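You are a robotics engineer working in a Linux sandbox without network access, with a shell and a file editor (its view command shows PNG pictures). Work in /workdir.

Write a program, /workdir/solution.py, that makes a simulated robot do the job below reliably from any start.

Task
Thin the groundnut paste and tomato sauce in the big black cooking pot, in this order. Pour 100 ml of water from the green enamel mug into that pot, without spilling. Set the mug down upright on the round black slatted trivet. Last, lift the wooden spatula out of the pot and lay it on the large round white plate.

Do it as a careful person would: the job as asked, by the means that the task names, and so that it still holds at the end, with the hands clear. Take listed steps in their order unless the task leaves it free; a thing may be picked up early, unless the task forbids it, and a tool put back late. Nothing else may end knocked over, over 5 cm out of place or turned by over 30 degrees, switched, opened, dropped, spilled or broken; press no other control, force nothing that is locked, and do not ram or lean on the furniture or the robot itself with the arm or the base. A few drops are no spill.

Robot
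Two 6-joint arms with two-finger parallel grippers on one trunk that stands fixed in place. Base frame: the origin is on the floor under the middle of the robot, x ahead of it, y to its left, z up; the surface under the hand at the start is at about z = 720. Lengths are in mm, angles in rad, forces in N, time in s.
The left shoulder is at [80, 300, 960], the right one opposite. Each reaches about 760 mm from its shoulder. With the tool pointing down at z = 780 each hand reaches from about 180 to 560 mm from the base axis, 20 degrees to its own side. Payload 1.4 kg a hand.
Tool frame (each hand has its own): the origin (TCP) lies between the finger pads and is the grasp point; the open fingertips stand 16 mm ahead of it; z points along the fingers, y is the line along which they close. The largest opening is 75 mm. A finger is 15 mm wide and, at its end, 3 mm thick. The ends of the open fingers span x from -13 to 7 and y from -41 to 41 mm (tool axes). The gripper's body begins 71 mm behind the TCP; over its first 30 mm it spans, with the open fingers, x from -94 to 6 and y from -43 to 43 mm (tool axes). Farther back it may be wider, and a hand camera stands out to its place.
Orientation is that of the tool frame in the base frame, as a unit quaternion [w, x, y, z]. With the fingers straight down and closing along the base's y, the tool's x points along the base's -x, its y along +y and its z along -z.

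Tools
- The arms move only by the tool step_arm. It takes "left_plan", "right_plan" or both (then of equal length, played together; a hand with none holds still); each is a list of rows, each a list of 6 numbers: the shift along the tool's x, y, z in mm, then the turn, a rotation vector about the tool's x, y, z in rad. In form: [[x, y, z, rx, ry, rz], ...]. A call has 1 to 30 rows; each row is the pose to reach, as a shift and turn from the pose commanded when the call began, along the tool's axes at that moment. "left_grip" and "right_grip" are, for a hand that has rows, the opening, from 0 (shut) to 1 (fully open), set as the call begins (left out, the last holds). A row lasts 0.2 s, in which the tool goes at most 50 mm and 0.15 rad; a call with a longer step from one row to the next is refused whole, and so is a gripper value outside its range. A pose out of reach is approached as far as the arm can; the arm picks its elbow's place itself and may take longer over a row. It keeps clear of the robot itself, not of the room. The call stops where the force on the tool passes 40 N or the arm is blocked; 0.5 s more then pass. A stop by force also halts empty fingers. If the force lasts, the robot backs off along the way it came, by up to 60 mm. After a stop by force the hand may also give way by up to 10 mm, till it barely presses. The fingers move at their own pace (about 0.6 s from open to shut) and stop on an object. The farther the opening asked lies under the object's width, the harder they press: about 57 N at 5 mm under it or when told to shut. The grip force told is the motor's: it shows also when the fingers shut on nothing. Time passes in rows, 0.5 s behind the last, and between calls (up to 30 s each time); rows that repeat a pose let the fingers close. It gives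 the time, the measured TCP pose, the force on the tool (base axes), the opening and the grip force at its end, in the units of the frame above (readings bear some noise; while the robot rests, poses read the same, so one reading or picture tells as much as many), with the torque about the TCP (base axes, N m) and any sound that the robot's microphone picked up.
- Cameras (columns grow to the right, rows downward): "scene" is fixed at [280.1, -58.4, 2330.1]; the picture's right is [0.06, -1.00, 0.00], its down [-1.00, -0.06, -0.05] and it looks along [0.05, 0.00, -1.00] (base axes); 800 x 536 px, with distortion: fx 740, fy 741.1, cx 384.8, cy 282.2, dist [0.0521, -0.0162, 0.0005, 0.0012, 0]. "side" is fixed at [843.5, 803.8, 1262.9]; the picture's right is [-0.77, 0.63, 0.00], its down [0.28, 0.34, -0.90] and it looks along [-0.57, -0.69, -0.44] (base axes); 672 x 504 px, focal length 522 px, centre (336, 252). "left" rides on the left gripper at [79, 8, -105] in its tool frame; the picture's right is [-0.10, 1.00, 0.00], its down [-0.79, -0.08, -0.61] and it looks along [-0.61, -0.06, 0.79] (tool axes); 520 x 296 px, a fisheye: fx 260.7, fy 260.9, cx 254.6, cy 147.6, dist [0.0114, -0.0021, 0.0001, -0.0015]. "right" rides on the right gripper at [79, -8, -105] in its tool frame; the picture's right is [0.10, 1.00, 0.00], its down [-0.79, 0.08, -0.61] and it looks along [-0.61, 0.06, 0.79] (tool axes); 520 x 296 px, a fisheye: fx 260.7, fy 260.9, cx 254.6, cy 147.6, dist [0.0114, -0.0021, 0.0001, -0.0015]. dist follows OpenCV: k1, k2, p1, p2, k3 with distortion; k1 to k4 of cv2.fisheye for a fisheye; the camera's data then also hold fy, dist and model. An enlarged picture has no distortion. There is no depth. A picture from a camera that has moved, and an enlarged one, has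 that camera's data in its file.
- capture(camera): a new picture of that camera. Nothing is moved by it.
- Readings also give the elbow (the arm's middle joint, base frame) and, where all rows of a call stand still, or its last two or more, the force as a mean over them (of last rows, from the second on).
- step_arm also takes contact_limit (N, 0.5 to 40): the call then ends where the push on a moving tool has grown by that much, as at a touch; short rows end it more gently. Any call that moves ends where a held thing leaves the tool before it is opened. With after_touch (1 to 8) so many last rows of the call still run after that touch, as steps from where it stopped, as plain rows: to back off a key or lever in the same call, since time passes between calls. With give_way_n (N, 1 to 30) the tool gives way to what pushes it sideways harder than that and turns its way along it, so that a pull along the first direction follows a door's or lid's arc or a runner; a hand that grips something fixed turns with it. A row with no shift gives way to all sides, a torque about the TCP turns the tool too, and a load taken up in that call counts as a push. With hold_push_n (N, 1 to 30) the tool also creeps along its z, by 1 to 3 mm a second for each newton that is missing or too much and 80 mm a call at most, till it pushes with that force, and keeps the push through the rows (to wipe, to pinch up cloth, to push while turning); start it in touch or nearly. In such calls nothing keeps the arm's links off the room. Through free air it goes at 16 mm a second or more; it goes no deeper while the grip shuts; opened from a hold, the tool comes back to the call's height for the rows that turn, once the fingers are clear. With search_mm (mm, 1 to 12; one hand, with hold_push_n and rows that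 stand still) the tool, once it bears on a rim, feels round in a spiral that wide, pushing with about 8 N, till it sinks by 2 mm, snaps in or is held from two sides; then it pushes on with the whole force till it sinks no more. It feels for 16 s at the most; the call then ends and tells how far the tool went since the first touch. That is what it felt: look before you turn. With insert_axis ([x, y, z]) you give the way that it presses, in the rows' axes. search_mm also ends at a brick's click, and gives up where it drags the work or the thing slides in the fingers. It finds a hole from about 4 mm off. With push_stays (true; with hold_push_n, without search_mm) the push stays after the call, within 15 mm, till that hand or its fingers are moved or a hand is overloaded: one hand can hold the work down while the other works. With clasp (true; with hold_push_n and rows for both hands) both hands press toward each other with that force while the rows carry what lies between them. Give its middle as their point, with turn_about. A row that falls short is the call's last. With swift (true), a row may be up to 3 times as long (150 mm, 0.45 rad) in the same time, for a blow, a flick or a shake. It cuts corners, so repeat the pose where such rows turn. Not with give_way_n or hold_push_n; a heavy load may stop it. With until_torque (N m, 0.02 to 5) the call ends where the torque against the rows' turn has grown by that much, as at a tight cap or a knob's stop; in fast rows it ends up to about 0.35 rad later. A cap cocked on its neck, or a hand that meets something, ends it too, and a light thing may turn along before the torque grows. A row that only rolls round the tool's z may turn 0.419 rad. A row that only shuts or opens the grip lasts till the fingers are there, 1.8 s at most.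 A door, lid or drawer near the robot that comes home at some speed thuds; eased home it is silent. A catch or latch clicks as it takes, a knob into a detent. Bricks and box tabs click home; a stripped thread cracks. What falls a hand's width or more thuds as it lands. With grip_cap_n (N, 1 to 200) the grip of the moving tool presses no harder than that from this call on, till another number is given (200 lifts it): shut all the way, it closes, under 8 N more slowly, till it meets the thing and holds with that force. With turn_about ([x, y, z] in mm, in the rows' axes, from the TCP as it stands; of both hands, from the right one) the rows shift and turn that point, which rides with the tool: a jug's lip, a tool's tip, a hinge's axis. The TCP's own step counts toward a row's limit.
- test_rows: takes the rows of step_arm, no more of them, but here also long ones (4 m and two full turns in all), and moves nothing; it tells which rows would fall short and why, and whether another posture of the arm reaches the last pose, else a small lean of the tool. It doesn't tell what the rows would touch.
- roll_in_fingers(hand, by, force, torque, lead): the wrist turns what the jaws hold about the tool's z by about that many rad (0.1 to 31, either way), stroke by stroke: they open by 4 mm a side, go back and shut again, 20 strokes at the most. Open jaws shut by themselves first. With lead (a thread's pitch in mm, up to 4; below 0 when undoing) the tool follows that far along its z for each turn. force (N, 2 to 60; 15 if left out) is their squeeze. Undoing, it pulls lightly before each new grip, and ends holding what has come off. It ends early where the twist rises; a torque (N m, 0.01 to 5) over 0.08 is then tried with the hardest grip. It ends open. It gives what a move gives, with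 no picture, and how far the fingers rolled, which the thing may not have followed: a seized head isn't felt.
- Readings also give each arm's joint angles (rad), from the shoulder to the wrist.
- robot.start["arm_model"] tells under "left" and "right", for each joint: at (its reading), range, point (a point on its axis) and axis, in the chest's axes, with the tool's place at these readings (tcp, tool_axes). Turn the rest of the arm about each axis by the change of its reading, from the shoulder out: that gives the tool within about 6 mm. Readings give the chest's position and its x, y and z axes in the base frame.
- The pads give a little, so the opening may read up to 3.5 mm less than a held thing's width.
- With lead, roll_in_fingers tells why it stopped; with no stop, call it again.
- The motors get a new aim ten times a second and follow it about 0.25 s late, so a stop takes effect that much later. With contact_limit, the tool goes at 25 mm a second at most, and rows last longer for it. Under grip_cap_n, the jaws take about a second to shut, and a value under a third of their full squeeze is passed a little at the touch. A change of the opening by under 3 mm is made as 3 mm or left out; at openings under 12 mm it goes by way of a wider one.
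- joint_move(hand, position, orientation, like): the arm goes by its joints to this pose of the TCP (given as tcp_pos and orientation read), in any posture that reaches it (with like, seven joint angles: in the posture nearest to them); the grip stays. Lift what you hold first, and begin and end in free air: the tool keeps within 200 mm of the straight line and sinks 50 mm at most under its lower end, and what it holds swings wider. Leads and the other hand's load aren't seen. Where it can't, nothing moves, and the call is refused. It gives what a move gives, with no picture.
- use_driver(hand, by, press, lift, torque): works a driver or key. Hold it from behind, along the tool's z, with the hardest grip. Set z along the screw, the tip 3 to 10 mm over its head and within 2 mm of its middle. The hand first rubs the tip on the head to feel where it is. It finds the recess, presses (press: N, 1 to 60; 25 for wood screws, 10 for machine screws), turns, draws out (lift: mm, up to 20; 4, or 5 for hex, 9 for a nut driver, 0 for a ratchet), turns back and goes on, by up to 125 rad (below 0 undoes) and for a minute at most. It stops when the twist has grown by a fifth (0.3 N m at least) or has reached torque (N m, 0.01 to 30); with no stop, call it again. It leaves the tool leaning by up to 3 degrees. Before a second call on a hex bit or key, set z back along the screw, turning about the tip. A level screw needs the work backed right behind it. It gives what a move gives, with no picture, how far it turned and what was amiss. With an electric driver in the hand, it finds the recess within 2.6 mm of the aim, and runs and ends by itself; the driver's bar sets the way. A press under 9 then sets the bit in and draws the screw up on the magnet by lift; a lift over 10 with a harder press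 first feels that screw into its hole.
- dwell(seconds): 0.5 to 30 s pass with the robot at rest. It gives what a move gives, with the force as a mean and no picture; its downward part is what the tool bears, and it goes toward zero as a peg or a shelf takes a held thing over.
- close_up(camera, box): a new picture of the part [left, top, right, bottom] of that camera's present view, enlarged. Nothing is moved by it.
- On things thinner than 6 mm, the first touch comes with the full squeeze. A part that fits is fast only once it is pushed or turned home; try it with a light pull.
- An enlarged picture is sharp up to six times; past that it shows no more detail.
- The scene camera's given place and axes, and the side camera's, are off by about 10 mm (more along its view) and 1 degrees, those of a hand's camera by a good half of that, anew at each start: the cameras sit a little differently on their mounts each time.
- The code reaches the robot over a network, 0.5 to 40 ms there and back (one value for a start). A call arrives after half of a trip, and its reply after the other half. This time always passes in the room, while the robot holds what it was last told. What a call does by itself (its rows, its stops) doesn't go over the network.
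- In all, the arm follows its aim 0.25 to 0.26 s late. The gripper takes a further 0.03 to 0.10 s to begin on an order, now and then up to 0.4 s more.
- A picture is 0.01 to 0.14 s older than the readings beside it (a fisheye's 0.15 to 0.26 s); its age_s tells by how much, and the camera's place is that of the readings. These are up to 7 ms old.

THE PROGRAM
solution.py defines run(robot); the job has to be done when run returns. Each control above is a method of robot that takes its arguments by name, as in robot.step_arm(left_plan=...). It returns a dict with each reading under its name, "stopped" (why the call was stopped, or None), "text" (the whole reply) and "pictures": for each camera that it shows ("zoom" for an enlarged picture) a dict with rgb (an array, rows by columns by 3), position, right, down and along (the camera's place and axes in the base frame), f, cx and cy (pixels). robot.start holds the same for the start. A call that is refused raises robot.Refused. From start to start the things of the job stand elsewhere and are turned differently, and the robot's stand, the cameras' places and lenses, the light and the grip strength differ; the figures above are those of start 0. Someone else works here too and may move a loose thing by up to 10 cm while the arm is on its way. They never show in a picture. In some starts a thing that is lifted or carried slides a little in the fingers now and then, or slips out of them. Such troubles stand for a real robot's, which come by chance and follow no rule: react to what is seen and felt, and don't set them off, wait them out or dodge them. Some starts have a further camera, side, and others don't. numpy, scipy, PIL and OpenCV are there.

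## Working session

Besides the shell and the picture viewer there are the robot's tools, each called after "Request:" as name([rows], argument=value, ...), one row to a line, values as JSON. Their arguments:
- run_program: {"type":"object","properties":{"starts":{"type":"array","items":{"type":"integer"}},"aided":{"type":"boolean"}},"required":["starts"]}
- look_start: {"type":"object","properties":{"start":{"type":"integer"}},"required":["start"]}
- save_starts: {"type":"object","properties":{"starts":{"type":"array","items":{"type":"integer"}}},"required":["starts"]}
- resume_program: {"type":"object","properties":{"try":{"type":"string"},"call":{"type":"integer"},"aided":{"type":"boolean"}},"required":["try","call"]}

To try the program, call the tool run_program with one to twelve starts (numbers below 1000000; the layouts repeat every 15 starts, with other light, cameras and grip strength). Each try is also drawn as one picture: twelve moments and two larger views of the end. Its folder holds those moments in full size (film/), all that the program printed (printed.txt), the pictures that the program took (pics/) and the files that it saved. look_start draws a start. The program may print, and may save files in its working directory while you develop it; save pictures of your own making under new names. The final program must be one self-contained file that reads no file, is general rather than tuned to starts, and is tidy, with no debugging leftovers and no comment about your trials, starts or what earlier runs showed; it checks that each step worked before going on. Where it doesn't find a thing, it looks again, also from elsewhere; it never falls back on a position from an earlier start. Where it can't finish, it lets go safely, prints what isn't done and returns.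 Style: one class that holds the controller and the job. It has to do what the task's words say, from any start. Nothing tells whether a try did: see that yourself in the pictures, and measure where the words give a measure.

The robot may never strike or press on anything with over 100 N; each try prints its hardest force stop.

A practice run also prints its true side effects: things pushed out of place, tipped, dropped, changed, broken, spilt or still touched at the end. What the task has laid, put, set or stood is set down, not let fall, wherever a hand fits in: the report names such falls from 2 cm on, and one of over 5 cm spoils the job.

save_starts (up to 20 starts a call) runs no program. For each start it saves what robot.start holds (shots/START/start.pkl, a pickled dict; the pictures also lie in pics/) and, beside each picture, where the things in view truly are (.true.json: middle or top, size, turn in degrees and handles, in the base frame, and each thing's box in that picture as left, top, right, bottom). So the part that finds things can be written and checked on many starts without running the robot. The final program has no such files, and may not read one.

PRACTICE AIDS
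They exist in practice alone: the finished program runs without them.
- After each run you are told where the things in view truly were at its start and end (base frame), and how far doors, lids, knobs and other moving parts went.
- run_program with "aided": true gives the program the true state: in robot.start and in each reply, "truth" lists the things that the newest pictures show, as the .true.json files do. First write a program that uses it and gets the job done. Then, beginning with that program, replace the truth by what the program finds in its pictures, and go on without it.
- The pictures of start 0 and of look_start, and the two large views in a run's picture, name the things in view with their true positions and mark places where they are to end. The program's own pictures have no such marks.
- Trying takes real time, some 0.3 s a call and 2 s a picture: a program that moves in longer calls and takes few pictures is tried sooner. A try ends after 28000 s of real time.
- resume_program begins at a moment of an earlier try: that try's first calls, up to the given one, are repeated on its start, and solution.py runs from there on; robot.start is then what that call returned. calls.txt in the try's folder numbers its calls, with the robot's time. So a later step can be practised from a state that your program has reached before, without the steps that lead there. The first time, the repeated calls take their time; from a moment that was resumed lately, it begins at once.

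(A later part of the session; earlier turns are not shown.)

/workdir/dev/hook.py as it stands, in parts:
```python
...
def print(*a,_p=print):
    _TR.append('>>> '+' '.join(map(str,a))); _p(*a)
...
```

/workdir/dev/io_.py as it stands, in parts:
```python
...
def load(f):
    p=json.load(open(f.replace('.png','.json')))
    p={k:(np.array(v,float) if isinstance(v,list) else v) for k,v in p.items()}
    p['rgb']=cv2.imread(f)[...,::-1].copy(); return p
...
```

```bash
cd /workdir/runs; cut -c1-210 009_start9/trace.txt | sed -n 15,200p
```

```text
      fit mug 0.99 [ 485.8 -159.6  807.9] tilt 0.9@121 yaw -8 moved 10.5
      handle 0.94 -177
9 t16.8 take_mug/inspect_mug/travel r n19 p[ 426.2 -172.6  922.2] F[-3.6 -0.6 -0.8] o74.9 g0.1  
10 take_mug/inspect_mug capture right mug[ 455 -144  760]y-180t0 ula[420  63 816]y64t34
      fit mug 1.00 [ 464.8 -150.7  791.5] tilt 3.4@28 yaw -0 moved 28.1
11 take_mug/inspect_mug/enlarge close_up right mug[ 455 -144  760]y-180t0 ula[420  63 816]y64t34
      fit mug 0.85 [ 465.4 -149.7  791.3] tilt 3.3@17 yaw -0 moved 1.2
      water 0.084 43.4
12 t18.3 take_mug/grip r n1 p[ 428.  -171.8  922.2] F[-3.3 -1.  -0.4] o42.1 g0.0  
13 t20.8 take_mug r n10 p[ 452.2 -208.5  826.6] F[-2.9 -0.5  0.8] o42.1 g0.0  
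14 take_mug/see_mug_near capture right mug[ 455 -144  760]y-180t0 ula[420  63 816]y64t34
      fit mug 0.88 [ 468.2 -144.2  787.4] tilt 2.8@14 yaw 20 moved 7.3
15 t23.2 take_mug/steer r n5 p[ 455.7 -197.6  822.5] F[-3.9 -1.9  1.6] o42.1 g0.1  
16 take_mug/see_mug_near capture right mug[ 455 -144  760]y-180t0 ula[420  63 816]y64t34
      fit mug 0.84 [ 469.7 -144.5  787.9] tilt 2.7@16 yaw 20 moved 1.6
17 t26.6 take_mug/steer r n10 p[ 482.6 -182.1  780.3] F[-3.4 -1.2  1.4] o42.1 g0.2  
18 take_mug/see_mug_near capture right mug[ 455 -144  760]y-180t0 ula[420  63 816]y64t34
      fit mug 0.68 [ 472.1 -144.8  790.2] tilt 2.4@15 yaw 20 moved 3.3
19 t28.3 take_mug/grip r n1 p[ 485.9 -181.4  782.1] F[ 0.  -0.7  1.9] o19.0 g0.1  
20 t29.8 take_mug/grip r n1 p[ 486.2 -182.   781.7] F[0.  0.7 1.6] o6.5 g33.7  
21 t30.6 take_mug/grip r n1 p[ 486.2 -182.   781.7] F[ 0.1 -0.3  1.3] o6.5 g33.9  
22 t32.9 take_mug r n9 p[ 478.9 -185.1  804.2] F[ 2.4  0.5 -5.3] o6.5 g33.5  
23 pour/check_pinch/see_mug_near capture right mug[ 450 -146  784]y176t3 ula[420  63 816]y64t34
      fit mug 0.65 [ 471.5 -150.3  815.9] tilt 5.7@8 yaw 20 moved 6.9
24 t38.6 pour/watch_pot/travel l n22 p[ 519.3  385.3 1009.3] F[-3.7 -3.4 -1.7] o74.9 g0.1  
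25 t39.8 pour/watch_pot/grip l n1 p[ 519.3  385.  1009.5] F[-2.9 -1.8 -0.6] o0.0 g40.0  
26 pour/watch_pot capture left mug[ 451 -146  784]y176t3 ula[420  63 816]y64t34
      fit pot 0.95 [486.8 140.6 829.9] tilt 3.6@-120 yaw -0 moved 25.5
27 pour/watch_pot capture left mug[ 451 -146  784]y176t3 ula[420  63 816]y64t34
      fit pot 0.95 [486.9 140.4 829.9] tilt 3.6@-120 yaw -0 moved 8.5
28 t43.4 pour/carry_to r n28 p[ 489.2 -184.6  945.8] F[-1.5  0.5 -0.3] o0.0 g39.9 stopped in row 9 (right hand): the held thing left the tool; the commanded pose is now the measured one 
>>> Trouble: stopped in row 9 (right hand): the held thing left the tool; the commanded pose is now the measured one.
29 t44.5 back_off/wait l n3 p[ 519.3  384.8 1009.7] F[ 0.5 -0.9  0.1] o0.0 g39.6  
30 t45.6 back_off/wait r n3 p[ 489.2 -184.6  945.9] F[ 0.3 -0.2  0.6] o0.0 g40.1  
31 t50.6 survey/park/travel l n22 p[177.8 556.  985.8] F[-0.4 -2.  -0.7] o0.0 g39.7  
32 t55.1 survey/park/travel r n20 p[ 178.3 -556.4  982.1] F[-0.3  3.  -2.1] o0.0 g40.4  
33 take_mug/survey capture scene mug[ 448 -235  760]y-127t0 ula[420  63 816]y64t34
      fit pot 0.99 [497.5 119.  838.4] tilt 0.4@150 yaw 7 moved 167.2
      fit spatula 1.00 [436.9  47.  819. ] tilt 33.4@64 yaw 63 moved 6.6
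      fit trivet 0.28 [ 773.6 -272.9  737.6] tilt 0.3@-110 yaw -13 moved 394.3 NOT FOUND
34 spot/spot_mug/enlarge close_up scene mug[ 448 -235  760]y-127t0 ula[420  63 816]y64t34
      fit mug 0.98 [ 472.4 -238.8  808.1] tilt 1.2@117 yaw -6 moved 11.5
      handle 0.98 -126
35 t59.5 survey/park/travel l n7 p[ 83.1 583.3 986.6] F[0.7 1.4 0.8] o0.0 g39.9  
36 t61.5 survey/park/travel r n7 p[  85.9 -580.9  983.3] F[ 1.   2.9 -2.4] o0.0 g39.9  
37 take_mug/survey capture scene mug[ 448 -235  760]y-127t0 ula[420  63 816]y64t34
      fit trivet 0.25 [ 768.  -271.8  740.1] tilt 0.4@-157 yaw -24 moved 388.6 NOT FOUND
38 t63.5 survey/park/travel l n7 p[176.  556.9 984.2] F[-2.  -2.3 -2.2] o0.0 g39.5  
39 t66.7 survey/park/travel r n13 p[ 327.8 -398.   983.3] F[ 2.9 -1.8  1.6] o0.0 g40.8  
40 take_mug/survey capture right mug[ 448 -235  760]y-127t0 ula[420  63 816]y64t34
      fit trivet 0.47 [ 667.6 -118.6  680.3] tilt 10.0@-88 yaw 0 moved 321.4 NOT FOUND
41 t69.6 survey/park/travel r n10 p[ 181.1 -557.3  985.7] F[-0.3  2.  -0.5] o0.0 g40.0  
42 t72.2 survey/park/travel l n10 p[324.6 397.5 984.1] F[-0.8  0.9  0.3] o0.0 g39.3  
43 take_mug/survey capture left mug[ 448 -235  760]y-127t0 ula[420  63 816]y64t34
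      fit trivet 0.54 [587.8 157.1 812. ] tilt 12.4@52 yaw -1 moved 463.1
44 t76.5 take_mug/inspect_mug/travel r n17 p[ 410.4 -240.5  921.2] F[-3.9 -0.3 -0.4] o0.0 g40.2  
45 take_mug/inspect_mug capture right mug[ 448 -235  760]y-127t0 ula[420  63 816]y64t34
      fit mug 0.99 [ 450.5 -226.3  791.6] tilt 3.6@23 yaw 0 moved 30.2
46 take_mug/inspect_mug/enlarge close_up right mug[ 448 -235  760]y-127t0 ula[420  63 816]y64t34
      fit mug 0.84 [ 451.6 -225.3  790.7] tilt 3.3@14 yaw 0 moved 1.7
      water 0.081 59.0
47 t78.3 take_mug/grip r n1 p[ 413.5 -240.   921.3] F[-1.7 -0.5 -0.4] o41.9 g0.0  
48 t80.9 take_mug r n10 p[ 428.7 -277.6  827. ] F[-4.1 -0.9  0.8] o41.9 g0.1  
49 take_mug/see_mug_near capture right mug[ 448 -235  760]y-127t0 ula[420  63 816]y64t34
      fit mug 0.87 [ 455.7 -220.9  787.1] tilt 2.6@7 yaw 11 moved 7.0
50 t83.2 take_mug/steer r n5 p[ 436.3 -275.1  822.4] F[-2.9 -0.3  1.3] o41.9 g0.1  
51 take_mug/see_mug_near capture right mug[ 448 -235  760]y-127t0 ula[420  63 816]y64t34
      fit mug 0.88 [ 456.3 -220.8  787.4] tilt 2.5@8 yaw 11 moved 0.7
52 t86.5 take_mug/steer r n10 p[ 460.6 -261.5  777.1] F[-3.5 -1.   2. ] o41.9 g0.1  
53 take_mug/see_mug_near capture right mug[ 448 -235  760]y-127t0 ula[420  63 816]y64t34
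      fit mug 0.68 [ 456.6 -222.2  790. ] tilt 2.7@13 yaw 11 moved 2.9
54 t88.2 take_mug/grip r n1 p[ 461.3 -260.7  777.4] F[-1.5 -0.6  1.4] o19.0 g0.1  
55 t89.7 take_mug/grip r n1 p[ 462.8 -261.   777.5] F[-1.9 -0.3  0.7] o7.3 g41.4  
56 t90.4 take_mug/grip r n1 p[ 462.8 -261.   777.5] F[-2.5 -0.4  1.1] o7.3 g41.1  
57 t92.8 take_mug r n9 p[ 462.2 -261.3  808.1] F[ 2.3 -0.7 -3.8] o7.3 g41.2  
58 pour/check_pinch/see_mug_near capture right mug[ 447 -235  792]y-126t4 ula[420  63 816]y64t34
      fit mug 0.63 [ 461.9 -220.4  820.4] tilt 4.9@-70 yaw 10 moved 6.9
59 t97.0 pour/watch_pot/travel l n15 p[ 505.   367.9 1009.6] F[-2.5 -2.8 -1.6] o0.0 g40.0  
60 t97.8 pour/watch_pot/grip l n1 p[ 505.1  368.  1009.6] F[-3.5 -1.9 -1.8] o0.0 g39.2  
61 pour/watch_pot capture left mug[ 447 -235  792]y-126t4 ula[420  63 816]y64t34
      fit pot 0.96 [487.7 140.3 831.9] tilt 3.5@-122 yaw -0 moved 24.3
62 t100.0 pour/watch_pot/travel l n6 p[ 417.1  364.8 1010.3] F[1.3 0.6 3. ] o0.0 g39.4  
63 t100.7 pour/watch_pot/grip l n1 p[ 417.1  364.6 1010.3] F[2.2 0.8 1.3] o0.0 g39.4  
64 pour/watch_pot capture left mug[ 447 -235  792]y-126t4 ula[420  63 816]y64t34
      fit pot 0.93 [488.7 141.2 836.9] tilt 3.3@-118 yaw -0 moved 2.0
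65 t107.7 pour/carry_to r n30 p[521.1  83.6 985.4] F[-0.1 -0.5 -1.3] o7.3 g41.3  
66 t108.6 pour/carry_to r n2 p[520.6  91.  987.5] F[ 0.6 -0.2  0.3] o7.3 g40.7  
67 pour/_stm2/see_tipped_mug capture left mug[501 101 954]y-86t32 ula[420  63 816]y64t34
      fit pot 0.92 [488.6 141.4 837.1] tilt 3.2@-117 yaw -0 moved 0.3
68 _stm2/see_tipped_mug/enlarge close_up left mug[501 101 954]y-86t32 ula[420  63 816]y64t34
      fit mug 0.81 [484.3 122.5 982.5] tilt 33.6@166 yaw 58 moved 13.2
      TILT 33.00@161 rel [ -0.5 -11.5 146.2]
69 t111.4 pour r n7 p[516.9  83.5 943.5] F[ 5.7  6.  -1. ] o7.3 g41.1  
70 pour/_stm2/see_tipped_mug capture left mug[496  94 910]y-85t31 ula[420  63 816]y64t34
      fit pot 0.84 [488.5 141.4 837.1] tilt 3.2@-117 yaw -0 moved 0.1
71 _stm2/see_tipped_mug/enlarge close_up left mug[496  94 910]y-85t31 ula[420  63 816]y64t34
      fit mug 0.71 [480.  119.1 937.6] tilt 32.6@164 yaw 58 moved 2.5
      TILT 32.15@159 rel [ -5.9 -17.2 101.7]
72 t113.5 pour r n5 p[522.3  79.8 956.2] F[-0.5  0.1 -4.7] o7.3 g41.5  
73 pour/_stm2/see_tipped_mug capture left mug[501  91 923]y-85t31 ula[420  63 816]y64t34
      fit pot 0.85 [488.6 141.3 837.1] tilt 3.2@-118 yaw -0 moved 0.1
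74 _stm2/see_tipped_mug/enlarge close_up left mug[501  91 923]y-85t31 ula[420  63 816]y64t34
      fit mug 0.70 [485.  114.6 950.3] tilt 32.9@164 yaw 58 moved 0.3
      TILT 32.35@159 rel [ -0.6 -21.1 114.4]
75 t118.1 pour r n17 p[510.3  82.  968. ] F[ 6.5  6.8 -1.5] o7.3 g40.8  
76 pour/_stm2/see_tipped_mug capture left mug[498  87 934]y-88t45 ula[420  63 816]y64t34
      fit pot 0.92 [488.4 141.5 836.9] tilt 3.3@-118 yaw -0 moved 0.3
77 _stm2/see_tipped_mug/enlarge close_up left mug[498  87 934]y-88t45 ula[420  63 816]y64t34
      fit mug 0.70 [476.1 113.3 953.8] tilt 46.0@163 yaw 60 moved 4.2
      TILT 45.49@160 rel [ -9.1 -22.3 118.5]
78 t122.7 pour r n17 p[494.4  91.8 967.1] F[ 3.6  3.1 -1.4] o7.3 g40.6  
79 pour/_stm2/see_tipped_mug capture left mug[490  93 934]y-93t59 ula[420  63 816]y64t34
      fit pot 0.93 [488.4 141.2 836.9] tilt 3.3@-118 yaw -0 moved 0.2
80 _stm2/see_tipped_mug/enlarge close_up left mug[490  93 934]y-93t59 ula[420  63 816]y64t34
      fit mug 0.74 [463.9 119.3 945.9] tilt 59.9@163 yaw 64 moved 3.4
      TILT 59.37@161 rel [-21.6 -16.4 110.6]
81 t126.0 pour r n11 p[489.8  96.7 972.4] F[ 0.  -1.   0.3] o7.3 g40.6  
82 pour/_stm2/see_tipped_mug capture left mug[490  95 942]y-97t67 ula[420  63 816]y64t34
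      fit pot 0.92 [488.3 141.3 836.9] tilt 3.3@-117 yaw -0 moved 0.1
83 _stm2/see_tipped_mug/enlarge close_up left mug[490  95 942]y-97t67 ula[420  63 816]y64t34
      fit mug 0.73 [461.8 122.5 948.9] tilt 67.8@163 yaw 66 moved 2.2
      TILT 67.22@162 rel [-23.6 -13.1 113.4]
84 t128.2 pour r n5 p[488.3  97.4 971.1] F[ 0.2 -0.5 -0.3] o7.3 g41.2  
85 pour/_stm2/see_tipped_mug capture left mug[489  95 941]y-97t68 ula[420  63 816]y64t34
      fit pot 0.92 [488.3 141.3 836.9] tilt 3.3@-117 yaw -0 moved 0.1
86 _stm2/see_tipped_mug/enlarge close_up left mug[489  95 941]y-97t68 ula[420  63 816]y64t34
      fit mug 0.69 [461.4 122.1 946.6] tilt 69.1@163 yaw 66 moved 1.2
      TILT 68.55@161 rel [-23.9 -13.6 111.2]
87 t130.2 pour r n4 p[488.2  97.8 971.2] F[ 0.3  0.3 -0.4] o7.3 g40.7  
88 pour/_stm2/see_tipped_mug capture left mug[490  96 941]y-98t69 ula[420  63 816]y64t34
      fit pot 0.91 [488.2 141.3 837. ] tilt 3.3@-117 yaw -0 moved 0.1
89 _stm2/see_tipped_mug/enlarge close_up left mug[490  96 941]y-98t69 ula[420  63 816]y64t34
      fit mug 0.75 [461.5 122.7 946.6] tilt 70.1@163 yaw 66 moved 0.2
      TILT 69.53@162 rel [-23.8 -13.1 111.1]
90 t135.4 pour/wait r n20 p[488.   97.8 970.6] F[0.4 1.  0.6] o7.3 g40.2  
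91 pour/_stm2/see_tipped_mug capture left mug[490  96 941]y-98t69 ula[420  63 816]y64t34
      fit pot 0.91 [488.1 141.3 837. ] tilt 3.3@-117 yaw -0 moved 0.1
92 _stm2/see_tipped_mug/enlarge close_up left mug[490  96 941]y-98t69 ula[420  63 816]y64t34
      fit mug 0.72 [461.6 121.9 945.7] tilt 69.8@163 yaw 66 moved 0.8
      TILT 69.31@161 rel [-23.6 -13.8 110.3]
93 t138.4 pour r n9 p[509.2  87.8 967.1] F[-0.9 -1.  -4.4] o7.3 g40.7  
94 t140.6 pour/wait r n8 p[509.3  87.7 967.4] F[-0.7 -0.3 -4.7] o7.3 g41.4  
95 t142.9 pour r n9 p[528.4  80.5 980. ] F[-5.9 -5.8 -4.1] o7.3 g40.4  
96 t145.1 pour/wait r n8 p[528.5  80.5 980. ] F[-6.  -6.  -4.3] o7.3 g40.7  
>>> By the tilt, 101.3 of 155.0 ml are poured.
97 set_mug_down/sight_trivet capture scene mug[507  93 948]y-84t30 ula[420  63 816]y64t34
      fit trivet 0.75 [ 532.6 -359.4  744.5] tilt 1.6@103 yaw 7 moved 187.9
98 t150.9 set_mug_down/sight_trivet r n26 p[ 412.5 -283.   908.1] F[-3.4 -0.5 -2.9] o7.3 g40.6  
99 set_mug_down/sight_trivet capture right mug[ 391 -260  886]y-124t17 ula[420  63 816]y64t34
      fit trivet 0.44 [ 685.9 -502.8  712.2] tilt 10.6@45 yaw -0 moved 212.4 NOT FOUND
>>> Trouble: cannot see the trivet.
100 t152.4 back_off/wait l n3 p[ 416.1  364.5 1009.2] F[ 1.1  1.  -0.2] o0.0 g39.2  
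101 t153.5 back_off/wait r n3 p[ 412.6 -282.9  908.2] F[-4.4 -0.6 -2.1] o7.3 g40.5  
102 set_mug_down/sight_trivet capture scene mug[ 391 -260  886]y-124t17 ula[420  63 816]y64t34
      fit trivet 0.30 [ 773.5 -274.7  737.7] tilt 0.3@-105 yaw -15 moved 394.3 NOT FOUND
103 t155.0 set_mug_down/sight_trivet r n4 p[ 412.7 -282.9  908.3] F[-4.1 -0.7 -2.9] o7.3 g39.7  
104 set_mug_down/sight_trivet capture right mug[ 391 -260  886]y-124t17 ula[420  63 816]y64t34
      fit trivet 0.47 [ 683.2 -499.9  714.7] tilt 11.5@46 yaw -1 moved 208.1 NOT FOUND
>>> Trouble: cannot see the trivet.
105 t156.4 back_off/wait l n3 p[ 416.1  364.5 1009.2] F[0.9 1.  1.9] o0.0 g40.1  
106 t157.6 back_off/wait r n3 p[ 412.8 -282.8  908.3] F[-3.5 -0.9 -2.2] o7.3 g41.0  
107 set_mug_down/sight_trivet capture scene mug[ 391 -260  886]y-124t17 ula[420  63 816]y64t34
      fit trivet 0.31 [ 772.9 -274.5  737.8] tilt 0.3@-115 yaw -16 moved 393.6 NOT FOUND
108 t159.0 set_mug_down/sight_trivet r n4 p[ 412.9 -282.8  908.4] F[-3.9 -0.2 -2.8] o7.3 g40.2  
109 set_mug_down/sight_trivet capture right mug[ 391 -260  886]y-124t17 ula[420  63 816]y64t34
      fit trivet 0.45 [ 689.8 -506.2  709.2] tilt 11.9@50 yaw -1 moved 217.9 NOT FOUND
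>>> Trouble: cannot see the trivet.
110 t160.5 back_off/wait l n3 p[ 416.   364.6 1009.2] F[ 0.7 -0.3  0.7] o0.0 g39.6  
111 t161.6 back_off/wait r n3 p[ 413.  -282.7  908.4] F[-3.1 -1.1 -1.6] o7.3 g40.3  
112 set_mug_down/sight_trivet capture scene mug[ 391 -260  886]y-124t17 ula[420  63 816]y64t34
      fit trivet 0.30 [ 774.5 -272.9  737.6] tilt 0.3@-110 yaw -11 moved 395.2 NOT FOUND
113 t163.1 set_mug_down/sight_trivet r n4 p[ 413.  -282.7  907.9] F[-4.  -0.8 -3. ] o7.3 g39.8  
114 set_mug_down/sight_trivet capture right mug[ 391 -260  886]y-124t17 ula[420  63 816]y64t34
      fit trivet 0.45 [ 690.8 -506.8  707.5] tilt 11.0@53 yaw -0 moved 219.3 NOT FOUND
>>> Trouble: cannot see the trivet.
115 t164.5 back_off/wait l n3 p[ 416.   364.6 1009.2] F[ 1.1 -0.1  0.4] o0.0 g39.6  
116 t165.7 back_off/wait r n3 p[ 413.  -282.7  907.9] F[-1.5 -0.1 -1.2] o7.3 g40.4  
117 set_mug_down/sight_trivet capture scene mug[ 391 -260  886]y-124t17 ula[420  63 816]y64t34
      fit trivet 0.30 [ 774.  -274.2  737.4] tilt 0.4@-101 yaw -16 moved 394.8 NOT FOUND
118 t167.1 set_mug_down/sight_trivet r n4 p[ 413.  -282.7  907.9] F[-1.7  0.1 -1.2] o7.3 g40.7  
119 set_mug_down/sight_trivet capture right mug[ 391 -260  886]y-124t17 ula[420  63 816]y64t34
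      fit trivet 0.46 [ 689.8 -506.   709.4] tilt 11.5@49 yaw -1 moved 217.8 NOT FOUND
>>> Trouble: cannot see the trivet.
120 t168.5 let_go/back_off/wait l n3 p[ 416.   364.6 1009.1] F[0.2 0.7 1. ] o0.0 g39.4  
121 t169.7 let_go/back_off/wait r n3 p[ 413.1 -282.7  907.9] F[-1.7 -0.6 -2.6] o7.3 g40.6  
122 t174.2 let_go/park/travel l n20 p[179.2 557.6 985.8] F[0.5 1.3 1.8] o0.0 g39.3  
```

View /workdir/runs/009_start9/film.png

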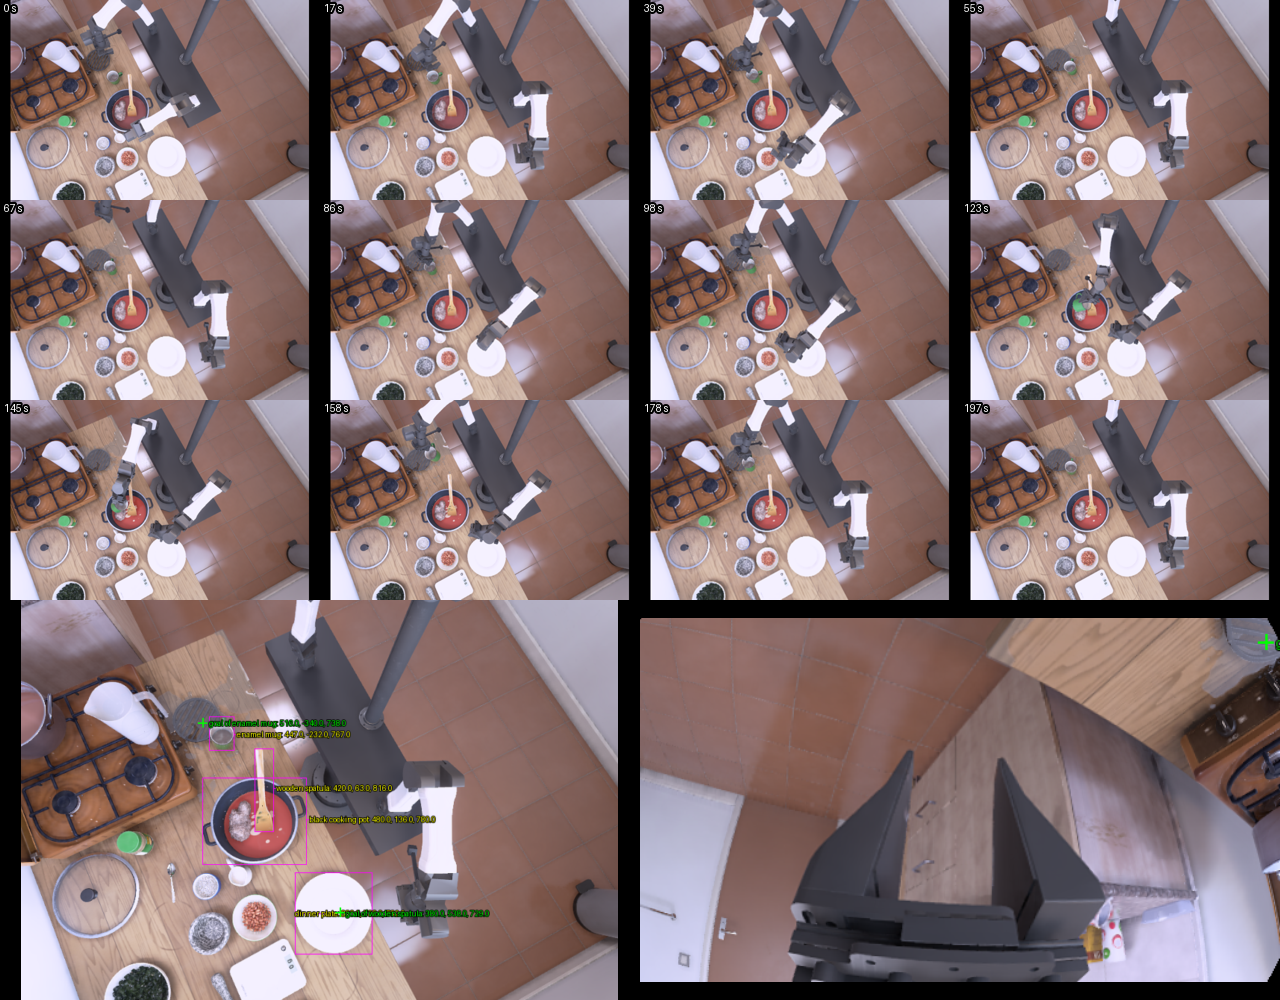

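```bash
cd /workdir/dev; python - <<'E'
import pickle,numpy as np
L=pickle.load(open('../runs/009_start9/log.pkl','rb'))
for i in (21,22,28):
    print(i,L[i]['rep']['text'][:1500]); print()
print(np.round(np.array(L[28]['kw']['right_plan'])[:12],2))
E
cat ../runs/009_start9/calls.txt | sed -n 20,32p | cut -c1-200; ls ../runs/009_start9 ../runs/009_start9/film
```

```text
21 t: 30.6
left_tcp_pos: [179.2, 559.2, 984.8]
left_orientation: [0.145, -0.526, 0.833, 0.093]
left_wrist_force: [0.9, 1.9, 0.4]
left_mean force: [0.98, 1.25, 0.87]
left_wrist_torque: [0.0, -0.01, -0.01]
left_opening: 74.9
left_grip_force: 0.1
left_joint angles: [-1.14, -0.101, 0.0, 1.901, 0.998, 1.569, -0.012]
left_elbow: [57.2, 294.0, 1223.0]
right_tcp_pos: [486.2, -182.0, 781.7]
right_orientation: [0.265, -0.142, 0.945, 0.124]
right_wrist_force: [0.1, -0.3, 1.3]
right_mean force: [-0.76, -0.05, 1.46]
right_wrist_torque: [-0.08, 0.06, -0.02]
right_opening: 6.5
right_grip_force: 33.9
right_joint angles: [0.194, 0.599, 0.0, 1.965, 0.021, 1.354, -0.044]
right_elbow: [225.1, -267.9, 1178.0]
right joints allow a turn about the tool's z of: [2.094, -2.094]
chest position: [-0.1, 0.2, 960.0]
chest axes: [[1.0, 0.0, 0.0], [0.0, 1.0, 0.0], [0.0, 0.0, 1.0]]

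22 t: 32.9
left_tcp_pos: [179.1, 559.2, 984.8]
left_orientation: [0.144, -0.526, 0.833, 0.093]
left_wrist_force: [1.5, 0.9, 0.7]
left_wrist_torque: [-0.01, 0.02, 0.01]
left_opening: 74.9
left_grip_force: 0.1
left_joint angles: [-1.14, -0.101, 0.0, 1.901, 0.998, 1.569, -0.012]
left_elbow: [57.2, 294.0, 1223.0]
right_tcp_pos: [478.9, -185.1, 804.2]
right_orientation: [0.262, -0.14, 0.947, 0.118]
right_wrist_force: [2.4, 0.5, -5.3]
right_wrist_torque: [-0.12, -0.08, 0.0]
right_opening: 6.5
right_grip_force: 33.5
right_joint angles: [0.194, 0.52, 0.0, 1.974, 0.096, 1.367, -0.044]
right_elbow: [208.9, -271.0, 1189.1]
right joints allow a turn about the tool's z of: [2.094, -2.094]
chest position: [-0.1, 0.2, 960.0]
chest axes: [[1.0, 0.0, 0.0], [0.0, 1.0, 0.0], [0.0, 0.0, 1.0]]

28 t: 43.4
left_tcp_pos: [519.3, 384.8, 1009.8]
left_orientation: [0.5, 0.472, 0.726, -0.026]
left_wrist_force: [0.0, -0.5, 0.2]
left_wrist_torque: [0.0, -0.02, 0.05]
left_opening: 0.0
left_grip_force: 39.1
left_joint angles: [-0.386, 0.204, 0.0, 1.759, 0.438, 0.744, -1.203]
left_elbow: [127.9, 327.9, 1219.0]
right_tcp_pos: [489.2, -184.6, 945.8]
right_orientation: [0.327, -0.146, 0.926, 0.12]
right_wrist_force: [-1.5, 0.5, -0.3]
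right_wrist_torque: [0.01, 0.0, -0.02]
right_opening: 0.0
right_grip_force: 39.9
right_joint angles: [0.19, 0.236, 0.0, 1.813, 0.407, 1.365, -0.049]
right_elbow: [140.0, -284.1, 1217.0]
right joints allow a turn about the tool's z of: [2.094, -2.094]
chest position: [-0.1, 0.2, 960.0]
chest axes: [[1.0, 0.0, 0.0], [0.0, 1.0, 0.0], [0.0, 0.0, 1.0]]
stopped in row 9 (right hand): the held thing left the tool; the commanded pose is now the measured one

[[-3.2600e+00  8.6000e-01 -4.8500e+00  0.0000e+00 -0.0000e+00 -0.0000e+00]
 [-9.7800e+00  2.5800e+00 -1.4550e+01  0.0000e+00 -1.0000e-02 -0.0000e+00]
 [-1.9550e+01  5.1700e+00 -2.9100e+01  0.0000e+00 -2.0000e-02 -1.0000e-02]
 [-2.9330e+01  7.7500e+00 -4.3650e+01  1.0000e-02 -3.0000e-02 -1.0000e-02]
 [-3.9110e+01  1.0330e+01 -5.8200e+01  1.0000e-02 -4.0000e-02 -2.0000e-02]
 [-4.8880e+01  1.2920e+01 -7.2750e+01  1.0000e-02 -5.0000e-02 -2.0000e-02]
 [-5.8660e+01  1.5510e+01 -8.7300e+01  1.0000e-02 -6.0000e-02 -2.0000e-02]
 [-6.8440e+01  1.8090e+01 -1.0185e+02  1.0000e-02 -8.0000e-02 -3.0000e-02]
 [-7.8210e+01  2.0680e+01 -1.1640e+02  2.0000e-02 -9.0000e-02 -3.0000e-02]
 [-8.7300e+01  3.0270e+01 -1.1443e+02  3.0000e-02 -9.0000e-02 -6.0000e-02]
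 [-9.5910e+01  4.2440e+01 -1.0766e+02  4.0000e-02 -1.0000e-01 -9.0000e-02]
 [-1.0420e+02  5.5190e+01 -1.0101e+02  5.0000e-02 -1.0000e-01 -1.3000e-01]]
20 29.8 s step_arm
21 30.6 s step_arm
22 32.9 s step_arm
23 32.9 s capture
24 38.6 s step_arm
25 39.8 s step_arm
26 39.8 s capture
27 40.2 s capture
28 43.4 s step_arm
29 44.5 s step_arm
30 45.6 s step_arm
31 50.6 s step_arm
32 55.1 s step_arm
../runs/009_start9:
calls.txt
film
film.png
log.pkl
pics
printed.txt
solution.py
trace.txt

../runs/009_start9/film:
00_0s.png
01_17s.png
02_39s.png
03_55s.png
04_67s.png
05_86s.png
06_98s.png
07_123s.png
08_145s.png
09_158s.png
10_178s.png
11_197s.png
```

```bash
cd /workdir/runs; grep -n -B7 -A3 'Trouble' 009_start3/trace.txt | cut -c1-200; echo ------7; grep -n -B7 -A6 'Trouble' 009_start7/trace.txt | cut -c1-230;  echo ------11; grep -n -B7 -A6 'Trouble' 009_start11/trace.txt | cut -c1-200; echo -----6;  grep -n -B6 -A3 -m2 'Trouble' 009_start6/trace.txt | cut -c1-200
```

```text
29-      fit mug 0.69 [ 418.7 -263.8  801.9] tilt 3.7@-96 yaw 7 moved 2.8
30-17 t25.3 take_mug/steer r n4 p[ 423.7 -302.1  787.5] F[-2.4 -1.2  1.3] o42.2 g0.0  
31-18 take_mug/see_mug_near capture right mug[ 405 -264  760]y-180t0 ula[370 -57 816]y64t34
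32-      fit mug 0.65 [ 414.4 -269.   802.7] tilt 3.7@-85 yaw 7 moved 6.8
33-19 t27.4 take_mug/steer r n4 p[ 421.7 -308.7  786.9] F[-1.6  1.1 -0.9] o42.2 g0.1  
34-20 take_mug/see_mug_near capture right mug[ 405 -264  760]y-180t0 ula[370 -57 816]y64t34
35-      fit mug 0.69 [ 452.1 -233.4  788.5] tilt 10.5@0 yaw 8 moved 53.8
36:>>> Trouble: the mug is no longer where it was.
37-21 t29.2 back_off/wait l n3 p[181.7 557.6 987. ] F[1.1 0.4 0. ] o75.1 g0.0  
38-22 t30.4 back_off/wait r n3 p[ 421.8 -308.8  786.9] F[ 0.3  2.1 -0.6] o42.2 g0.1  
39-23 t33.3 back_off/release r n12 p[ 400.2 -317.4  898.2] F[ 1.   0.4 -2. ] o42.2 g0.0  
--
130-      fit trivet 0.84 [ 465.8 -501.5  717.3] tilt 2.2@127 yaw 0 moved 42.3
131-76 set_mug_down/check_pinch/see_mug_near capture right mug[ 386 -372  877]y164t18 ula[371 -57 816]y64t33
132-      fit mug 0.69 [ 416.5 -372.7  912.1] tilt 17.0@-5 yaw -8 moved 3.6
133-77 t113.5 set_mug_down r n11 p[ 413.3 -519.2  849.1] F[-1.   1.7 -0.4] o6.5 g13.0  
134-78 t115.2 set_mug_down/steer r n6 p[ 430.4 -528.3  828.5] F[-4.   2.5 -2.2] o6.5 g13.2  
135-79 set_mug_down/check_unmoved capture right mug[ 435 -488  794]y146t0 ula[371 -57 816]y64t33
136-      fit trivet 0.76 [ 506.9 -537.3  712.7] tilt 12.7@-104 yaw -1 moved 54.7
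137:>>> Trouble: the trivet is no longer where it was.
138-80 t116.6 back_off/wait l n3 p[ 509.4  249.3 1006.8] F[-1.4 -0.2 -0.4] o0.0 g40.1  
139-81 t117.7 back_off/wait r n3 p[ 430.5 -528.4  828.6] F[-3.3  2.7 -0.8] o6.5 g13.5  
140-82 set_mug_down/sight_trivet capture scene mug[ 435 -488  794]y146t0 ula[371 -57 816]y64t33
------7
27-15 t26.5 take_mug/steer r n10 p[ 606.3 -230.3  828.8] F[-7.6 -0.3 11.8] o42.0 g0.1  
28-16 take_mug/see_mug_near capture right mug[ 623 -237  760]y-88t0 ula[520   5 795]y72t25
29-      fit mug 0.70 [ 621.9 -221.4  800.1] tilt 3.1@135 yaw -52 moved 4.5
30-17 t29.6 take_mug/steer r n9 p[ 607.8 -227.8  824. ] F[-2.3  0.1 25.9] o42.0 g0.1  
31-18 take_mug/see_mug_near capture right mug[ 623 -237  760]y-88t0 ula[520   5 795]y72t25
32-      fit mug 0.69 [ 623.8 -225.5  796.8] tilt 5.9@122 yaw -52 moved 5.6
33-19 t32.4 take_mug/steer r n9 p[ 604.3 -231.7  819.3] F[-5.  -0.8  4.5] o41.9 g0.1 stopped in row 8 (right hand): the arm was blocked (hand on something outside); the commanded pose is now the measured one 
34:>>> Trouble: stopped in row 8 (right hand): the arm was blocked (hand on something outside); the commanded pose is now the measured one.
35-20 t33.5 back_off/wait l n3 p[180.5 557.1 985.7] F[ 0.1 -0.3  1.3] o75.0 g0.1  
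36-21 t34.6 back_off/wait r n3 p[ 607.2 -235.3  820.5] F[-1.2 -1.3  2.6] o41.9 g0.0  
37-22 t37.1 back_off/release r n10 p[ 586.  -227.9  888.9] F[ 1.9 -0.6 -1.7] o42.0 g0.0  
38-23 t42.1 survey/park/travel r n22 p[ 174.  -547.9  989.2] F[0.7 0.3 0. ] o42.0 g0.0  
39-24 take_mug/survey capture scene mug[ 618 -240  760]y-85t0 ula[517   6 796]y69t25
40-      fit pot 0.98 [528.7  56.3 838.6] tilt 0.2@-28 yaw 1 moved 159.0
------11
78-      fit pot 0.91 [483.3 199.7 840.1] tilt 1.2@-125 yaw -0 moved 0.1
79-46 _stm2/see_tipped_mug/enlarge close_up left mug[467 151 917]y-136t68 ula[420 131 816]y64t33
80-      fit mug 0.70 [445.2 173.2 940.7] tilt 68.3@149 yaw 54 moved 0.7
81-      TILT 68.23@148 rel [-36.8 -24.8 101.5]
82-47 t71.5 pour r n9 p[ 481.1  143.1 1002.8] F[-2.3 -4.2 -2.9] o6.6 g54.3  
83-48 t73.7 pour/wait r n8 p[ 481.2  143.  1002.8] F[-2.6 -3.5 -4.3] o6.6 g54.3  
84-49 t75.7 pour r n9 p[ 501.4  130.5 1005.4] F[-3.9 -1.6 -1. ] o6.6 g54.5  [('right hand out of reach, appro', 'row 7 (row 7: the arm is stretched; short by 3.0 mm and 0.035 rad)')]
85:>>> Trouble: the right hand fell short of its aim.
86-50 t76.8 back_off/wait l n3 p[ 438.   415.6 1010.9] F[-1.9 -1.4  0.2] o0.0 g42.7  
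87-51 t77.9 back_off/wait r n3 p[ 501.7  130.5 1007.5] F[-0.5  0.3 -1.1] o6.6 g54.1  
88-52 set_mug_down/sight_trivet capture scene mug[480 139 950]y-155t33 ula[420 131 816]y64t33
89-      fit trivet 0.99 [ 404.6 -344.5  741.6] tilt 1.1@86 yaw 1 moved 97.7
90-53 t84.4 set_mug_down/sight_trivet r n29 p[ 343.6 -286.3  898.3] F[-2.3 -0.5 -1. ] o6.6 g54.3  
91-54 set_mug_down/sight_trivet capture right mug[ 313 -248  876]y164t21 ula[420 131 816]y64t33
-----6
136-      fit spatula 0.92 [467.8 -49.5 814.5] tilt 35.8@63 yaw 60 moved 27.3
137-84 t132.6 lay_spatula/take_spatula/steer l n12 p[484.2 -27.8 875.7] F[ 0.7 -0.4  2. ] o74.4 g0.1  
138-85 lay_spatula/take_spatula/see_spatula capture left mug[ 448 -498  778]y118t0 ula[471 -54 815]y64t33
139-      fit spatula 0.91 [460.4 -50.  806.1] tilt 34.6@55 yaw 62 moved 11.3
140-86 t134.9 lay_spatula/take_spatula/grip l n1 p[480.6 -26.9 864.6] F[-3.1  1.7  0.4] o56.4 g0.0  
141-87 t136.9 lay_spatula/take_spatula/steer l n9 p[462.7 -49.1 825.5] F[ 2.8  0.7 -0.1] o56.4 g0.1  [('left hand out of reach, approa', "row 7 (row 7: the arm can't take that pose from this posture; 
142:>>> Trouble: the left hand fell short of its aim.
143-88 t138.0 back_off/wait l n3 p[462.5 -48.9 825.2] F[-1.8  1.8 -0.5] o56.4 g0.1  
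144-89 t139.1 back_off/release l n10 p[462.4 -45.5 833.6] F[-1.9  0.5 -0.6] o56.4 g0.0  [('left hand out of reach, approa', 'row 3 (row 3: joint 4 at its end (1 is at the shoulder); short by 11.0 mm a
145:>>> Trouble: the left hand fell short of its aim.
146-90 t140.2 back_off/wait l n3 p[462.4 -45.5 833.7] F[-2.9  0.9  0.1] o56.4 g0.1  
147-91 t141.3 back_off/release l n9 p[464.7 -40.7 849.6] F[-3.8  2.6  0.9] o56.4 g0.0  [('left hand out of reach, approa', 'row 3 (row 3: joint 4 at its end (1 is at the shoulder); short by 14.0 mm an
148->>> Trouble: the left hand fell short of its aim.
```

```bash
cd /workdir/runs; sed -n 12,136p 009_start3/trace.txt | grep -v 'capture\|close_up\|fit pot' | cut -c1-150
```

```text
      fit spatula 0.99 [395.6 -71.1 821.5] tilt 33.3@64 yaw 63 moved 8.3
      fit trivet 0.84 [ 485.8 -524.7  746.4] tilt 1.4@91 yaw 0 moved 294.5
      fit mug 1.00 [ 446.1 -278.6  808.2] tilt 0.8@150 yaw -12 moved 10.7
      handle 1.00 179
9 t16.0 take_mug/inspect_mug/travel r n16 p[ 383.6 -275.1  938. ] F[-2.6  0.  -1. ] o75.1 g0.1  
      fit mug 1.00 [ 418.9 -257.5  796.8] tilt 3.0@-81 yaw 0 moved 36.3
      fit mug 0.90 [ 420.  -256.7  796.8] tilt 3.4@-70 yaw 0 moved 1.3
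      water 0.087 40.6
12 t17.4 take_mug/grip r n1 p[ 384.  -275.1  938.4] F[-3.4  0.1 -0.8] o42.2 g0.1  
13 t19.9 take_mug r n10 p[ 395.3 -310.8  830.5] F[-0.8 -1.   1.2] o42.2 g0.0  
      fit mug 0.88 [ 420.  -261.3  802. ] tilt 3.8@-93 yaw 7 moved 6.9
15 t23.2 take_mug/steer r n10 p[ 420.2 -300.6  789.7] F[-3.1 -0.1  1.9] o42.2 g0.0  
      fit mug 0.69 [ 418.7 -263.8  801.9] tilt 3.7@-96 yaw 7 moved 2.8
17 t25.3 take_mug/steer r n4 p[ 423.7 -302.1  787.5] F[-2.4 -1.2  1.3] o42.2 g0.0  
      fit mug 0.65 [ 414.4 -269.   802.7] tilt 3.7@-85 yaw 7 moved 6.8
19 t27.4 take_mug/steer r n4 p[ 421.7 -308.7  786.9] F[-1.6  1.1 -0.9] o42.2 g0.1  
      fit mug 0.69 [ 452.1 -233.4  788.5] tilt 10.5@0 yaw 8 moved 53.8
>>> Trouble: the mug is no longer where it was.
21 t29.2 back_off/wait l n3 p[181.7 557.6 987. ] F[1.1 0.4 0. ] o75.1 g0.0  
22 t30.4 back_off/wait r n3 p[ 421.8 -308.8  786.9] F[ 0.3  2.1 -0.6] o42.2 g0.1  
23 t33.3 back_off/release r n12 p[ 400.2 -317.4  898.2] F[ 1.   0.4 -2. ] o42.2 g0.0  
24 t37.0 survey/park/travel r n16 p[ 179.7 -554.8  985.4] F[ 0.3  1.7 -1.2] o42.2 g0.1  
      fit spatula 1.00 [395.6 -71.1 821.7] tilt 33.3@64 yaw 63 moved 8.4
      fit trivet 0.84 [ 485.8 -524.8  746.1] tilt 1.3@91 yaw 0 moved 294.6
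      fit mug 1.00 [ 446.1 -278.6  808.1] tilt 0.8@151 yaw -12 moved 10.7
      handle 1.00 179
27 t43.1 take_mug/inspect_mug/travel r n16 p[ 383.5 -272.6  937.4] F[-3.1 -1.  -1.4] o42.2 g0.1  
      fit mug 1.00 [ 418.6 -256.8  797. ] tilt 3.1@-80 yaw 0 moved 36.8
      fit mug 0.89 [ 419.7 -256.   796.8] tilt 3.4@-71 yaw 0 moved 1.3
      water 0.091 40.6
30 t44.3 take_mug/grip r n1 p[ 383.6 -272.6  937.4] F[-2.6 -0.8 -0.1] o42.2 g0.0  
31 t46.8 take_mug r n10 p[ 398.2 -310.1  831.6] F[-0.9 -0.6  1.2] o42.2 g0.1  
      fit mug 0.87 [ 420.  -261.1  801.9] tilt 3.8@-94 yaw 7 moved 7.2
33 t50.1 take_mug/steer r n10 p[ 417.4 -299.9  787.4] F[-3.1  0.1  1.8] o42.2 g0.1  
      fit mug 0.67 [ 414.  -268.2  802.4] tilt 3.8@-83 yaw 7 moved 9.3
35 t52.2 take_mug/steer r n4 p[ 421.6 -305.9  789.2] F[-2.1  1.6  2.3] o42.2 g0.1  
      fit mug 0.64 [ 414.1 -270.2  802.9] tilt 3.7@-84 yaw 7 moved 2.1
37 t54.2 take_mug/steer r n4 p[ 421.2 -311.8  788.5] F[0.4 1.7 0. ] o42.2 g0.1  
      fit mug 0.64 [ 415.8 -268.1  802.8] tilt 3.8@-91 yaw 7 moved 2.8
39 t55.9 take_mug/grip r n1 p[ 421.4 -310.   789.2] F[-0.4  0.7  0.8] o19.0 g0.1  
40 t57.4 take_mug/grip r n1 p[ 421.3 -309.9  789.2] F[-1.1  1.4  0.9] o7.5 g19.3  
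41 t58.2 take_mug/grip r n1 p[ 421.3 -309.9  789.2] F[-1.6  1.2  1.1] o7.5 g18.1  
42 t60.5 take_mug r n9 p[ 414.1 -310.7  817.9] F[ 0.3  0.3 -6.4] o7.5 g18.2  
      fit mug 0.60 [ 412.8 -272.1  832.3] tilt 7.6@-92 yaw 7 moved 3.9
44 t66.3 pour/watch_pot/travel l n23 p[ 505.4  248.4 1003.4] F[-2.8 -0.5 -1.4] o75.1 g0.0  
45 t67.4 pour/watch_pot/grip l n1 p[ 508.4  248.5 1006.3] F[-2.1 -0.2 -0.3] o0.0 g40.3  
48 t73.7 pour/carry_to r n25 p[462.  -74.2 981.7] F[-2.1 -3.5 -3.8] o6.8 g13.2  
      fit mug 0.85 [450.9 -42.8 995.2] tilt 35.8@134 yaw 35 moved 10.9
      TILT 35.98@135 rel [ 28.  -10.2 138.7]
51 t76.3 pour r n6 p[466.4 -63.7 967.2] F[ 0.5 -0.5 -0.6] o6.8 g12.9  
      fit mug 0.79 [454.5 -33.1 980.3] tilt 36.2@135 yaw 35 moved 5.4
      TILT 37.21@137 rel [ 27.6   3.  124. ]
54 t80.9 pour r n18 p[458.3 -52.9 959.9] F[ 1.7  2.3 -0.8] o6.8 g13.2  
      fit mug 0.73 [446.7 -27.  965.9] tilt 49.3@138 yaw 39 moved 10.2
      TILT 51.45@139 rel [ 10.5   9.6 109.5]
57 t84.9 pour r n14 p[461.2 -45.3 960.6] F[-1.3 -1.3 -0.3] o6.8 g13.0  
      fit mug 0.79 [451.7 -24.  962.1] tilt 59.5@139 yaw 42 moved 6.2
      TILT 61.38@140 rel [ 18.4  10.3 105.2]
60 t87.4 pour r n7 p[459.7 -42.5 962. ] F[-0.3 -0.4 -0.6] o6.8 g13.3  
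      fit mug 0.74 [450.4 -22.  962.1] tilt 62.9@140 yaw 43 moved 3.7
      TILT 64.33@140 rel [ 21.   13.3 105.5]
63 t89.5 pour r n5 p[458.5 -40.7 961.8] F[ 0.2 -0.6  1. ] o6.8 g12.8  
      fit mug 0.77 [450.  -20.2 961.4] tilt 64.1@140 yaw 43 moved 1.4
      TILT 65.74@140 rel [ 18.8  15.  104.6]
66 t94.6 pour/wait r n20 p[458.4 -40.7 961.4] F[ 0.2 -0.2 -0.2] o6.8 g13.3  
      fit mug 0.75 [449.6 -20.2 960.8] tilt 64.2@140 yaw 43 moved 4.1
      TILT 65.47@140 rel [ 21.4  18.  104.7]
69 t97.5 pour r n9 p[468.5 -55.8 959.1] F[ 0.   0.4 -4.4] o6.8 g13.5  
70 t99.6 pour/wait r n8 p[468.6 -55.7 959.4] F[-0.7  0.6 -3.4] o6.8 g13.0  
71 t102.0 pour r n9 p[479.1 -67.8 965.8] F[-1.9 -0.7 -3.8] o6.8 g12.9  
72 t104.1 pour/wait r n8 p[479.2 -67.8 966. ] F[-2.  -1.8 -3.5] o6.5 g12.6  
>>> By the tilt, 98.6 of 168.3 ml are poured.
      fit trivet 0.85 [ 485.9 -524.6  746.4] tilt 1.4@91 yaw 0 moved 294.4
74 t109.9 set_mug_down/sight_trivet r n26 p[ 404.6 -409.6  908.4] F[-3.   0.1 -2.7] o6.8 g13.2  
      fit trivet 0.84 [ 465.8 -501.5  717.3] tilt 2.2@127 yaw 0 moved 42.3
      fit mug 0.69 [ 416.5 -372.7  912.1] tilt 17.0@-5 yaw -8 moved 3.6
77 t113.5 set_mug_down r n11 p[ 413.3 -519.2  849.1] F[-1.   1.7 -0.4] o6.5 g13.0  
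78 t115.2 set_mug_down/steer r n6 p[ 430.4 -528.3  828.5] F[-4.   2.5 -2.2] o6.5 g13.2  
      fit trivet 0.76 [ 506.9 -537.3  712.7] tilt 12.7@-104 yaw -1 moved 54.7
```

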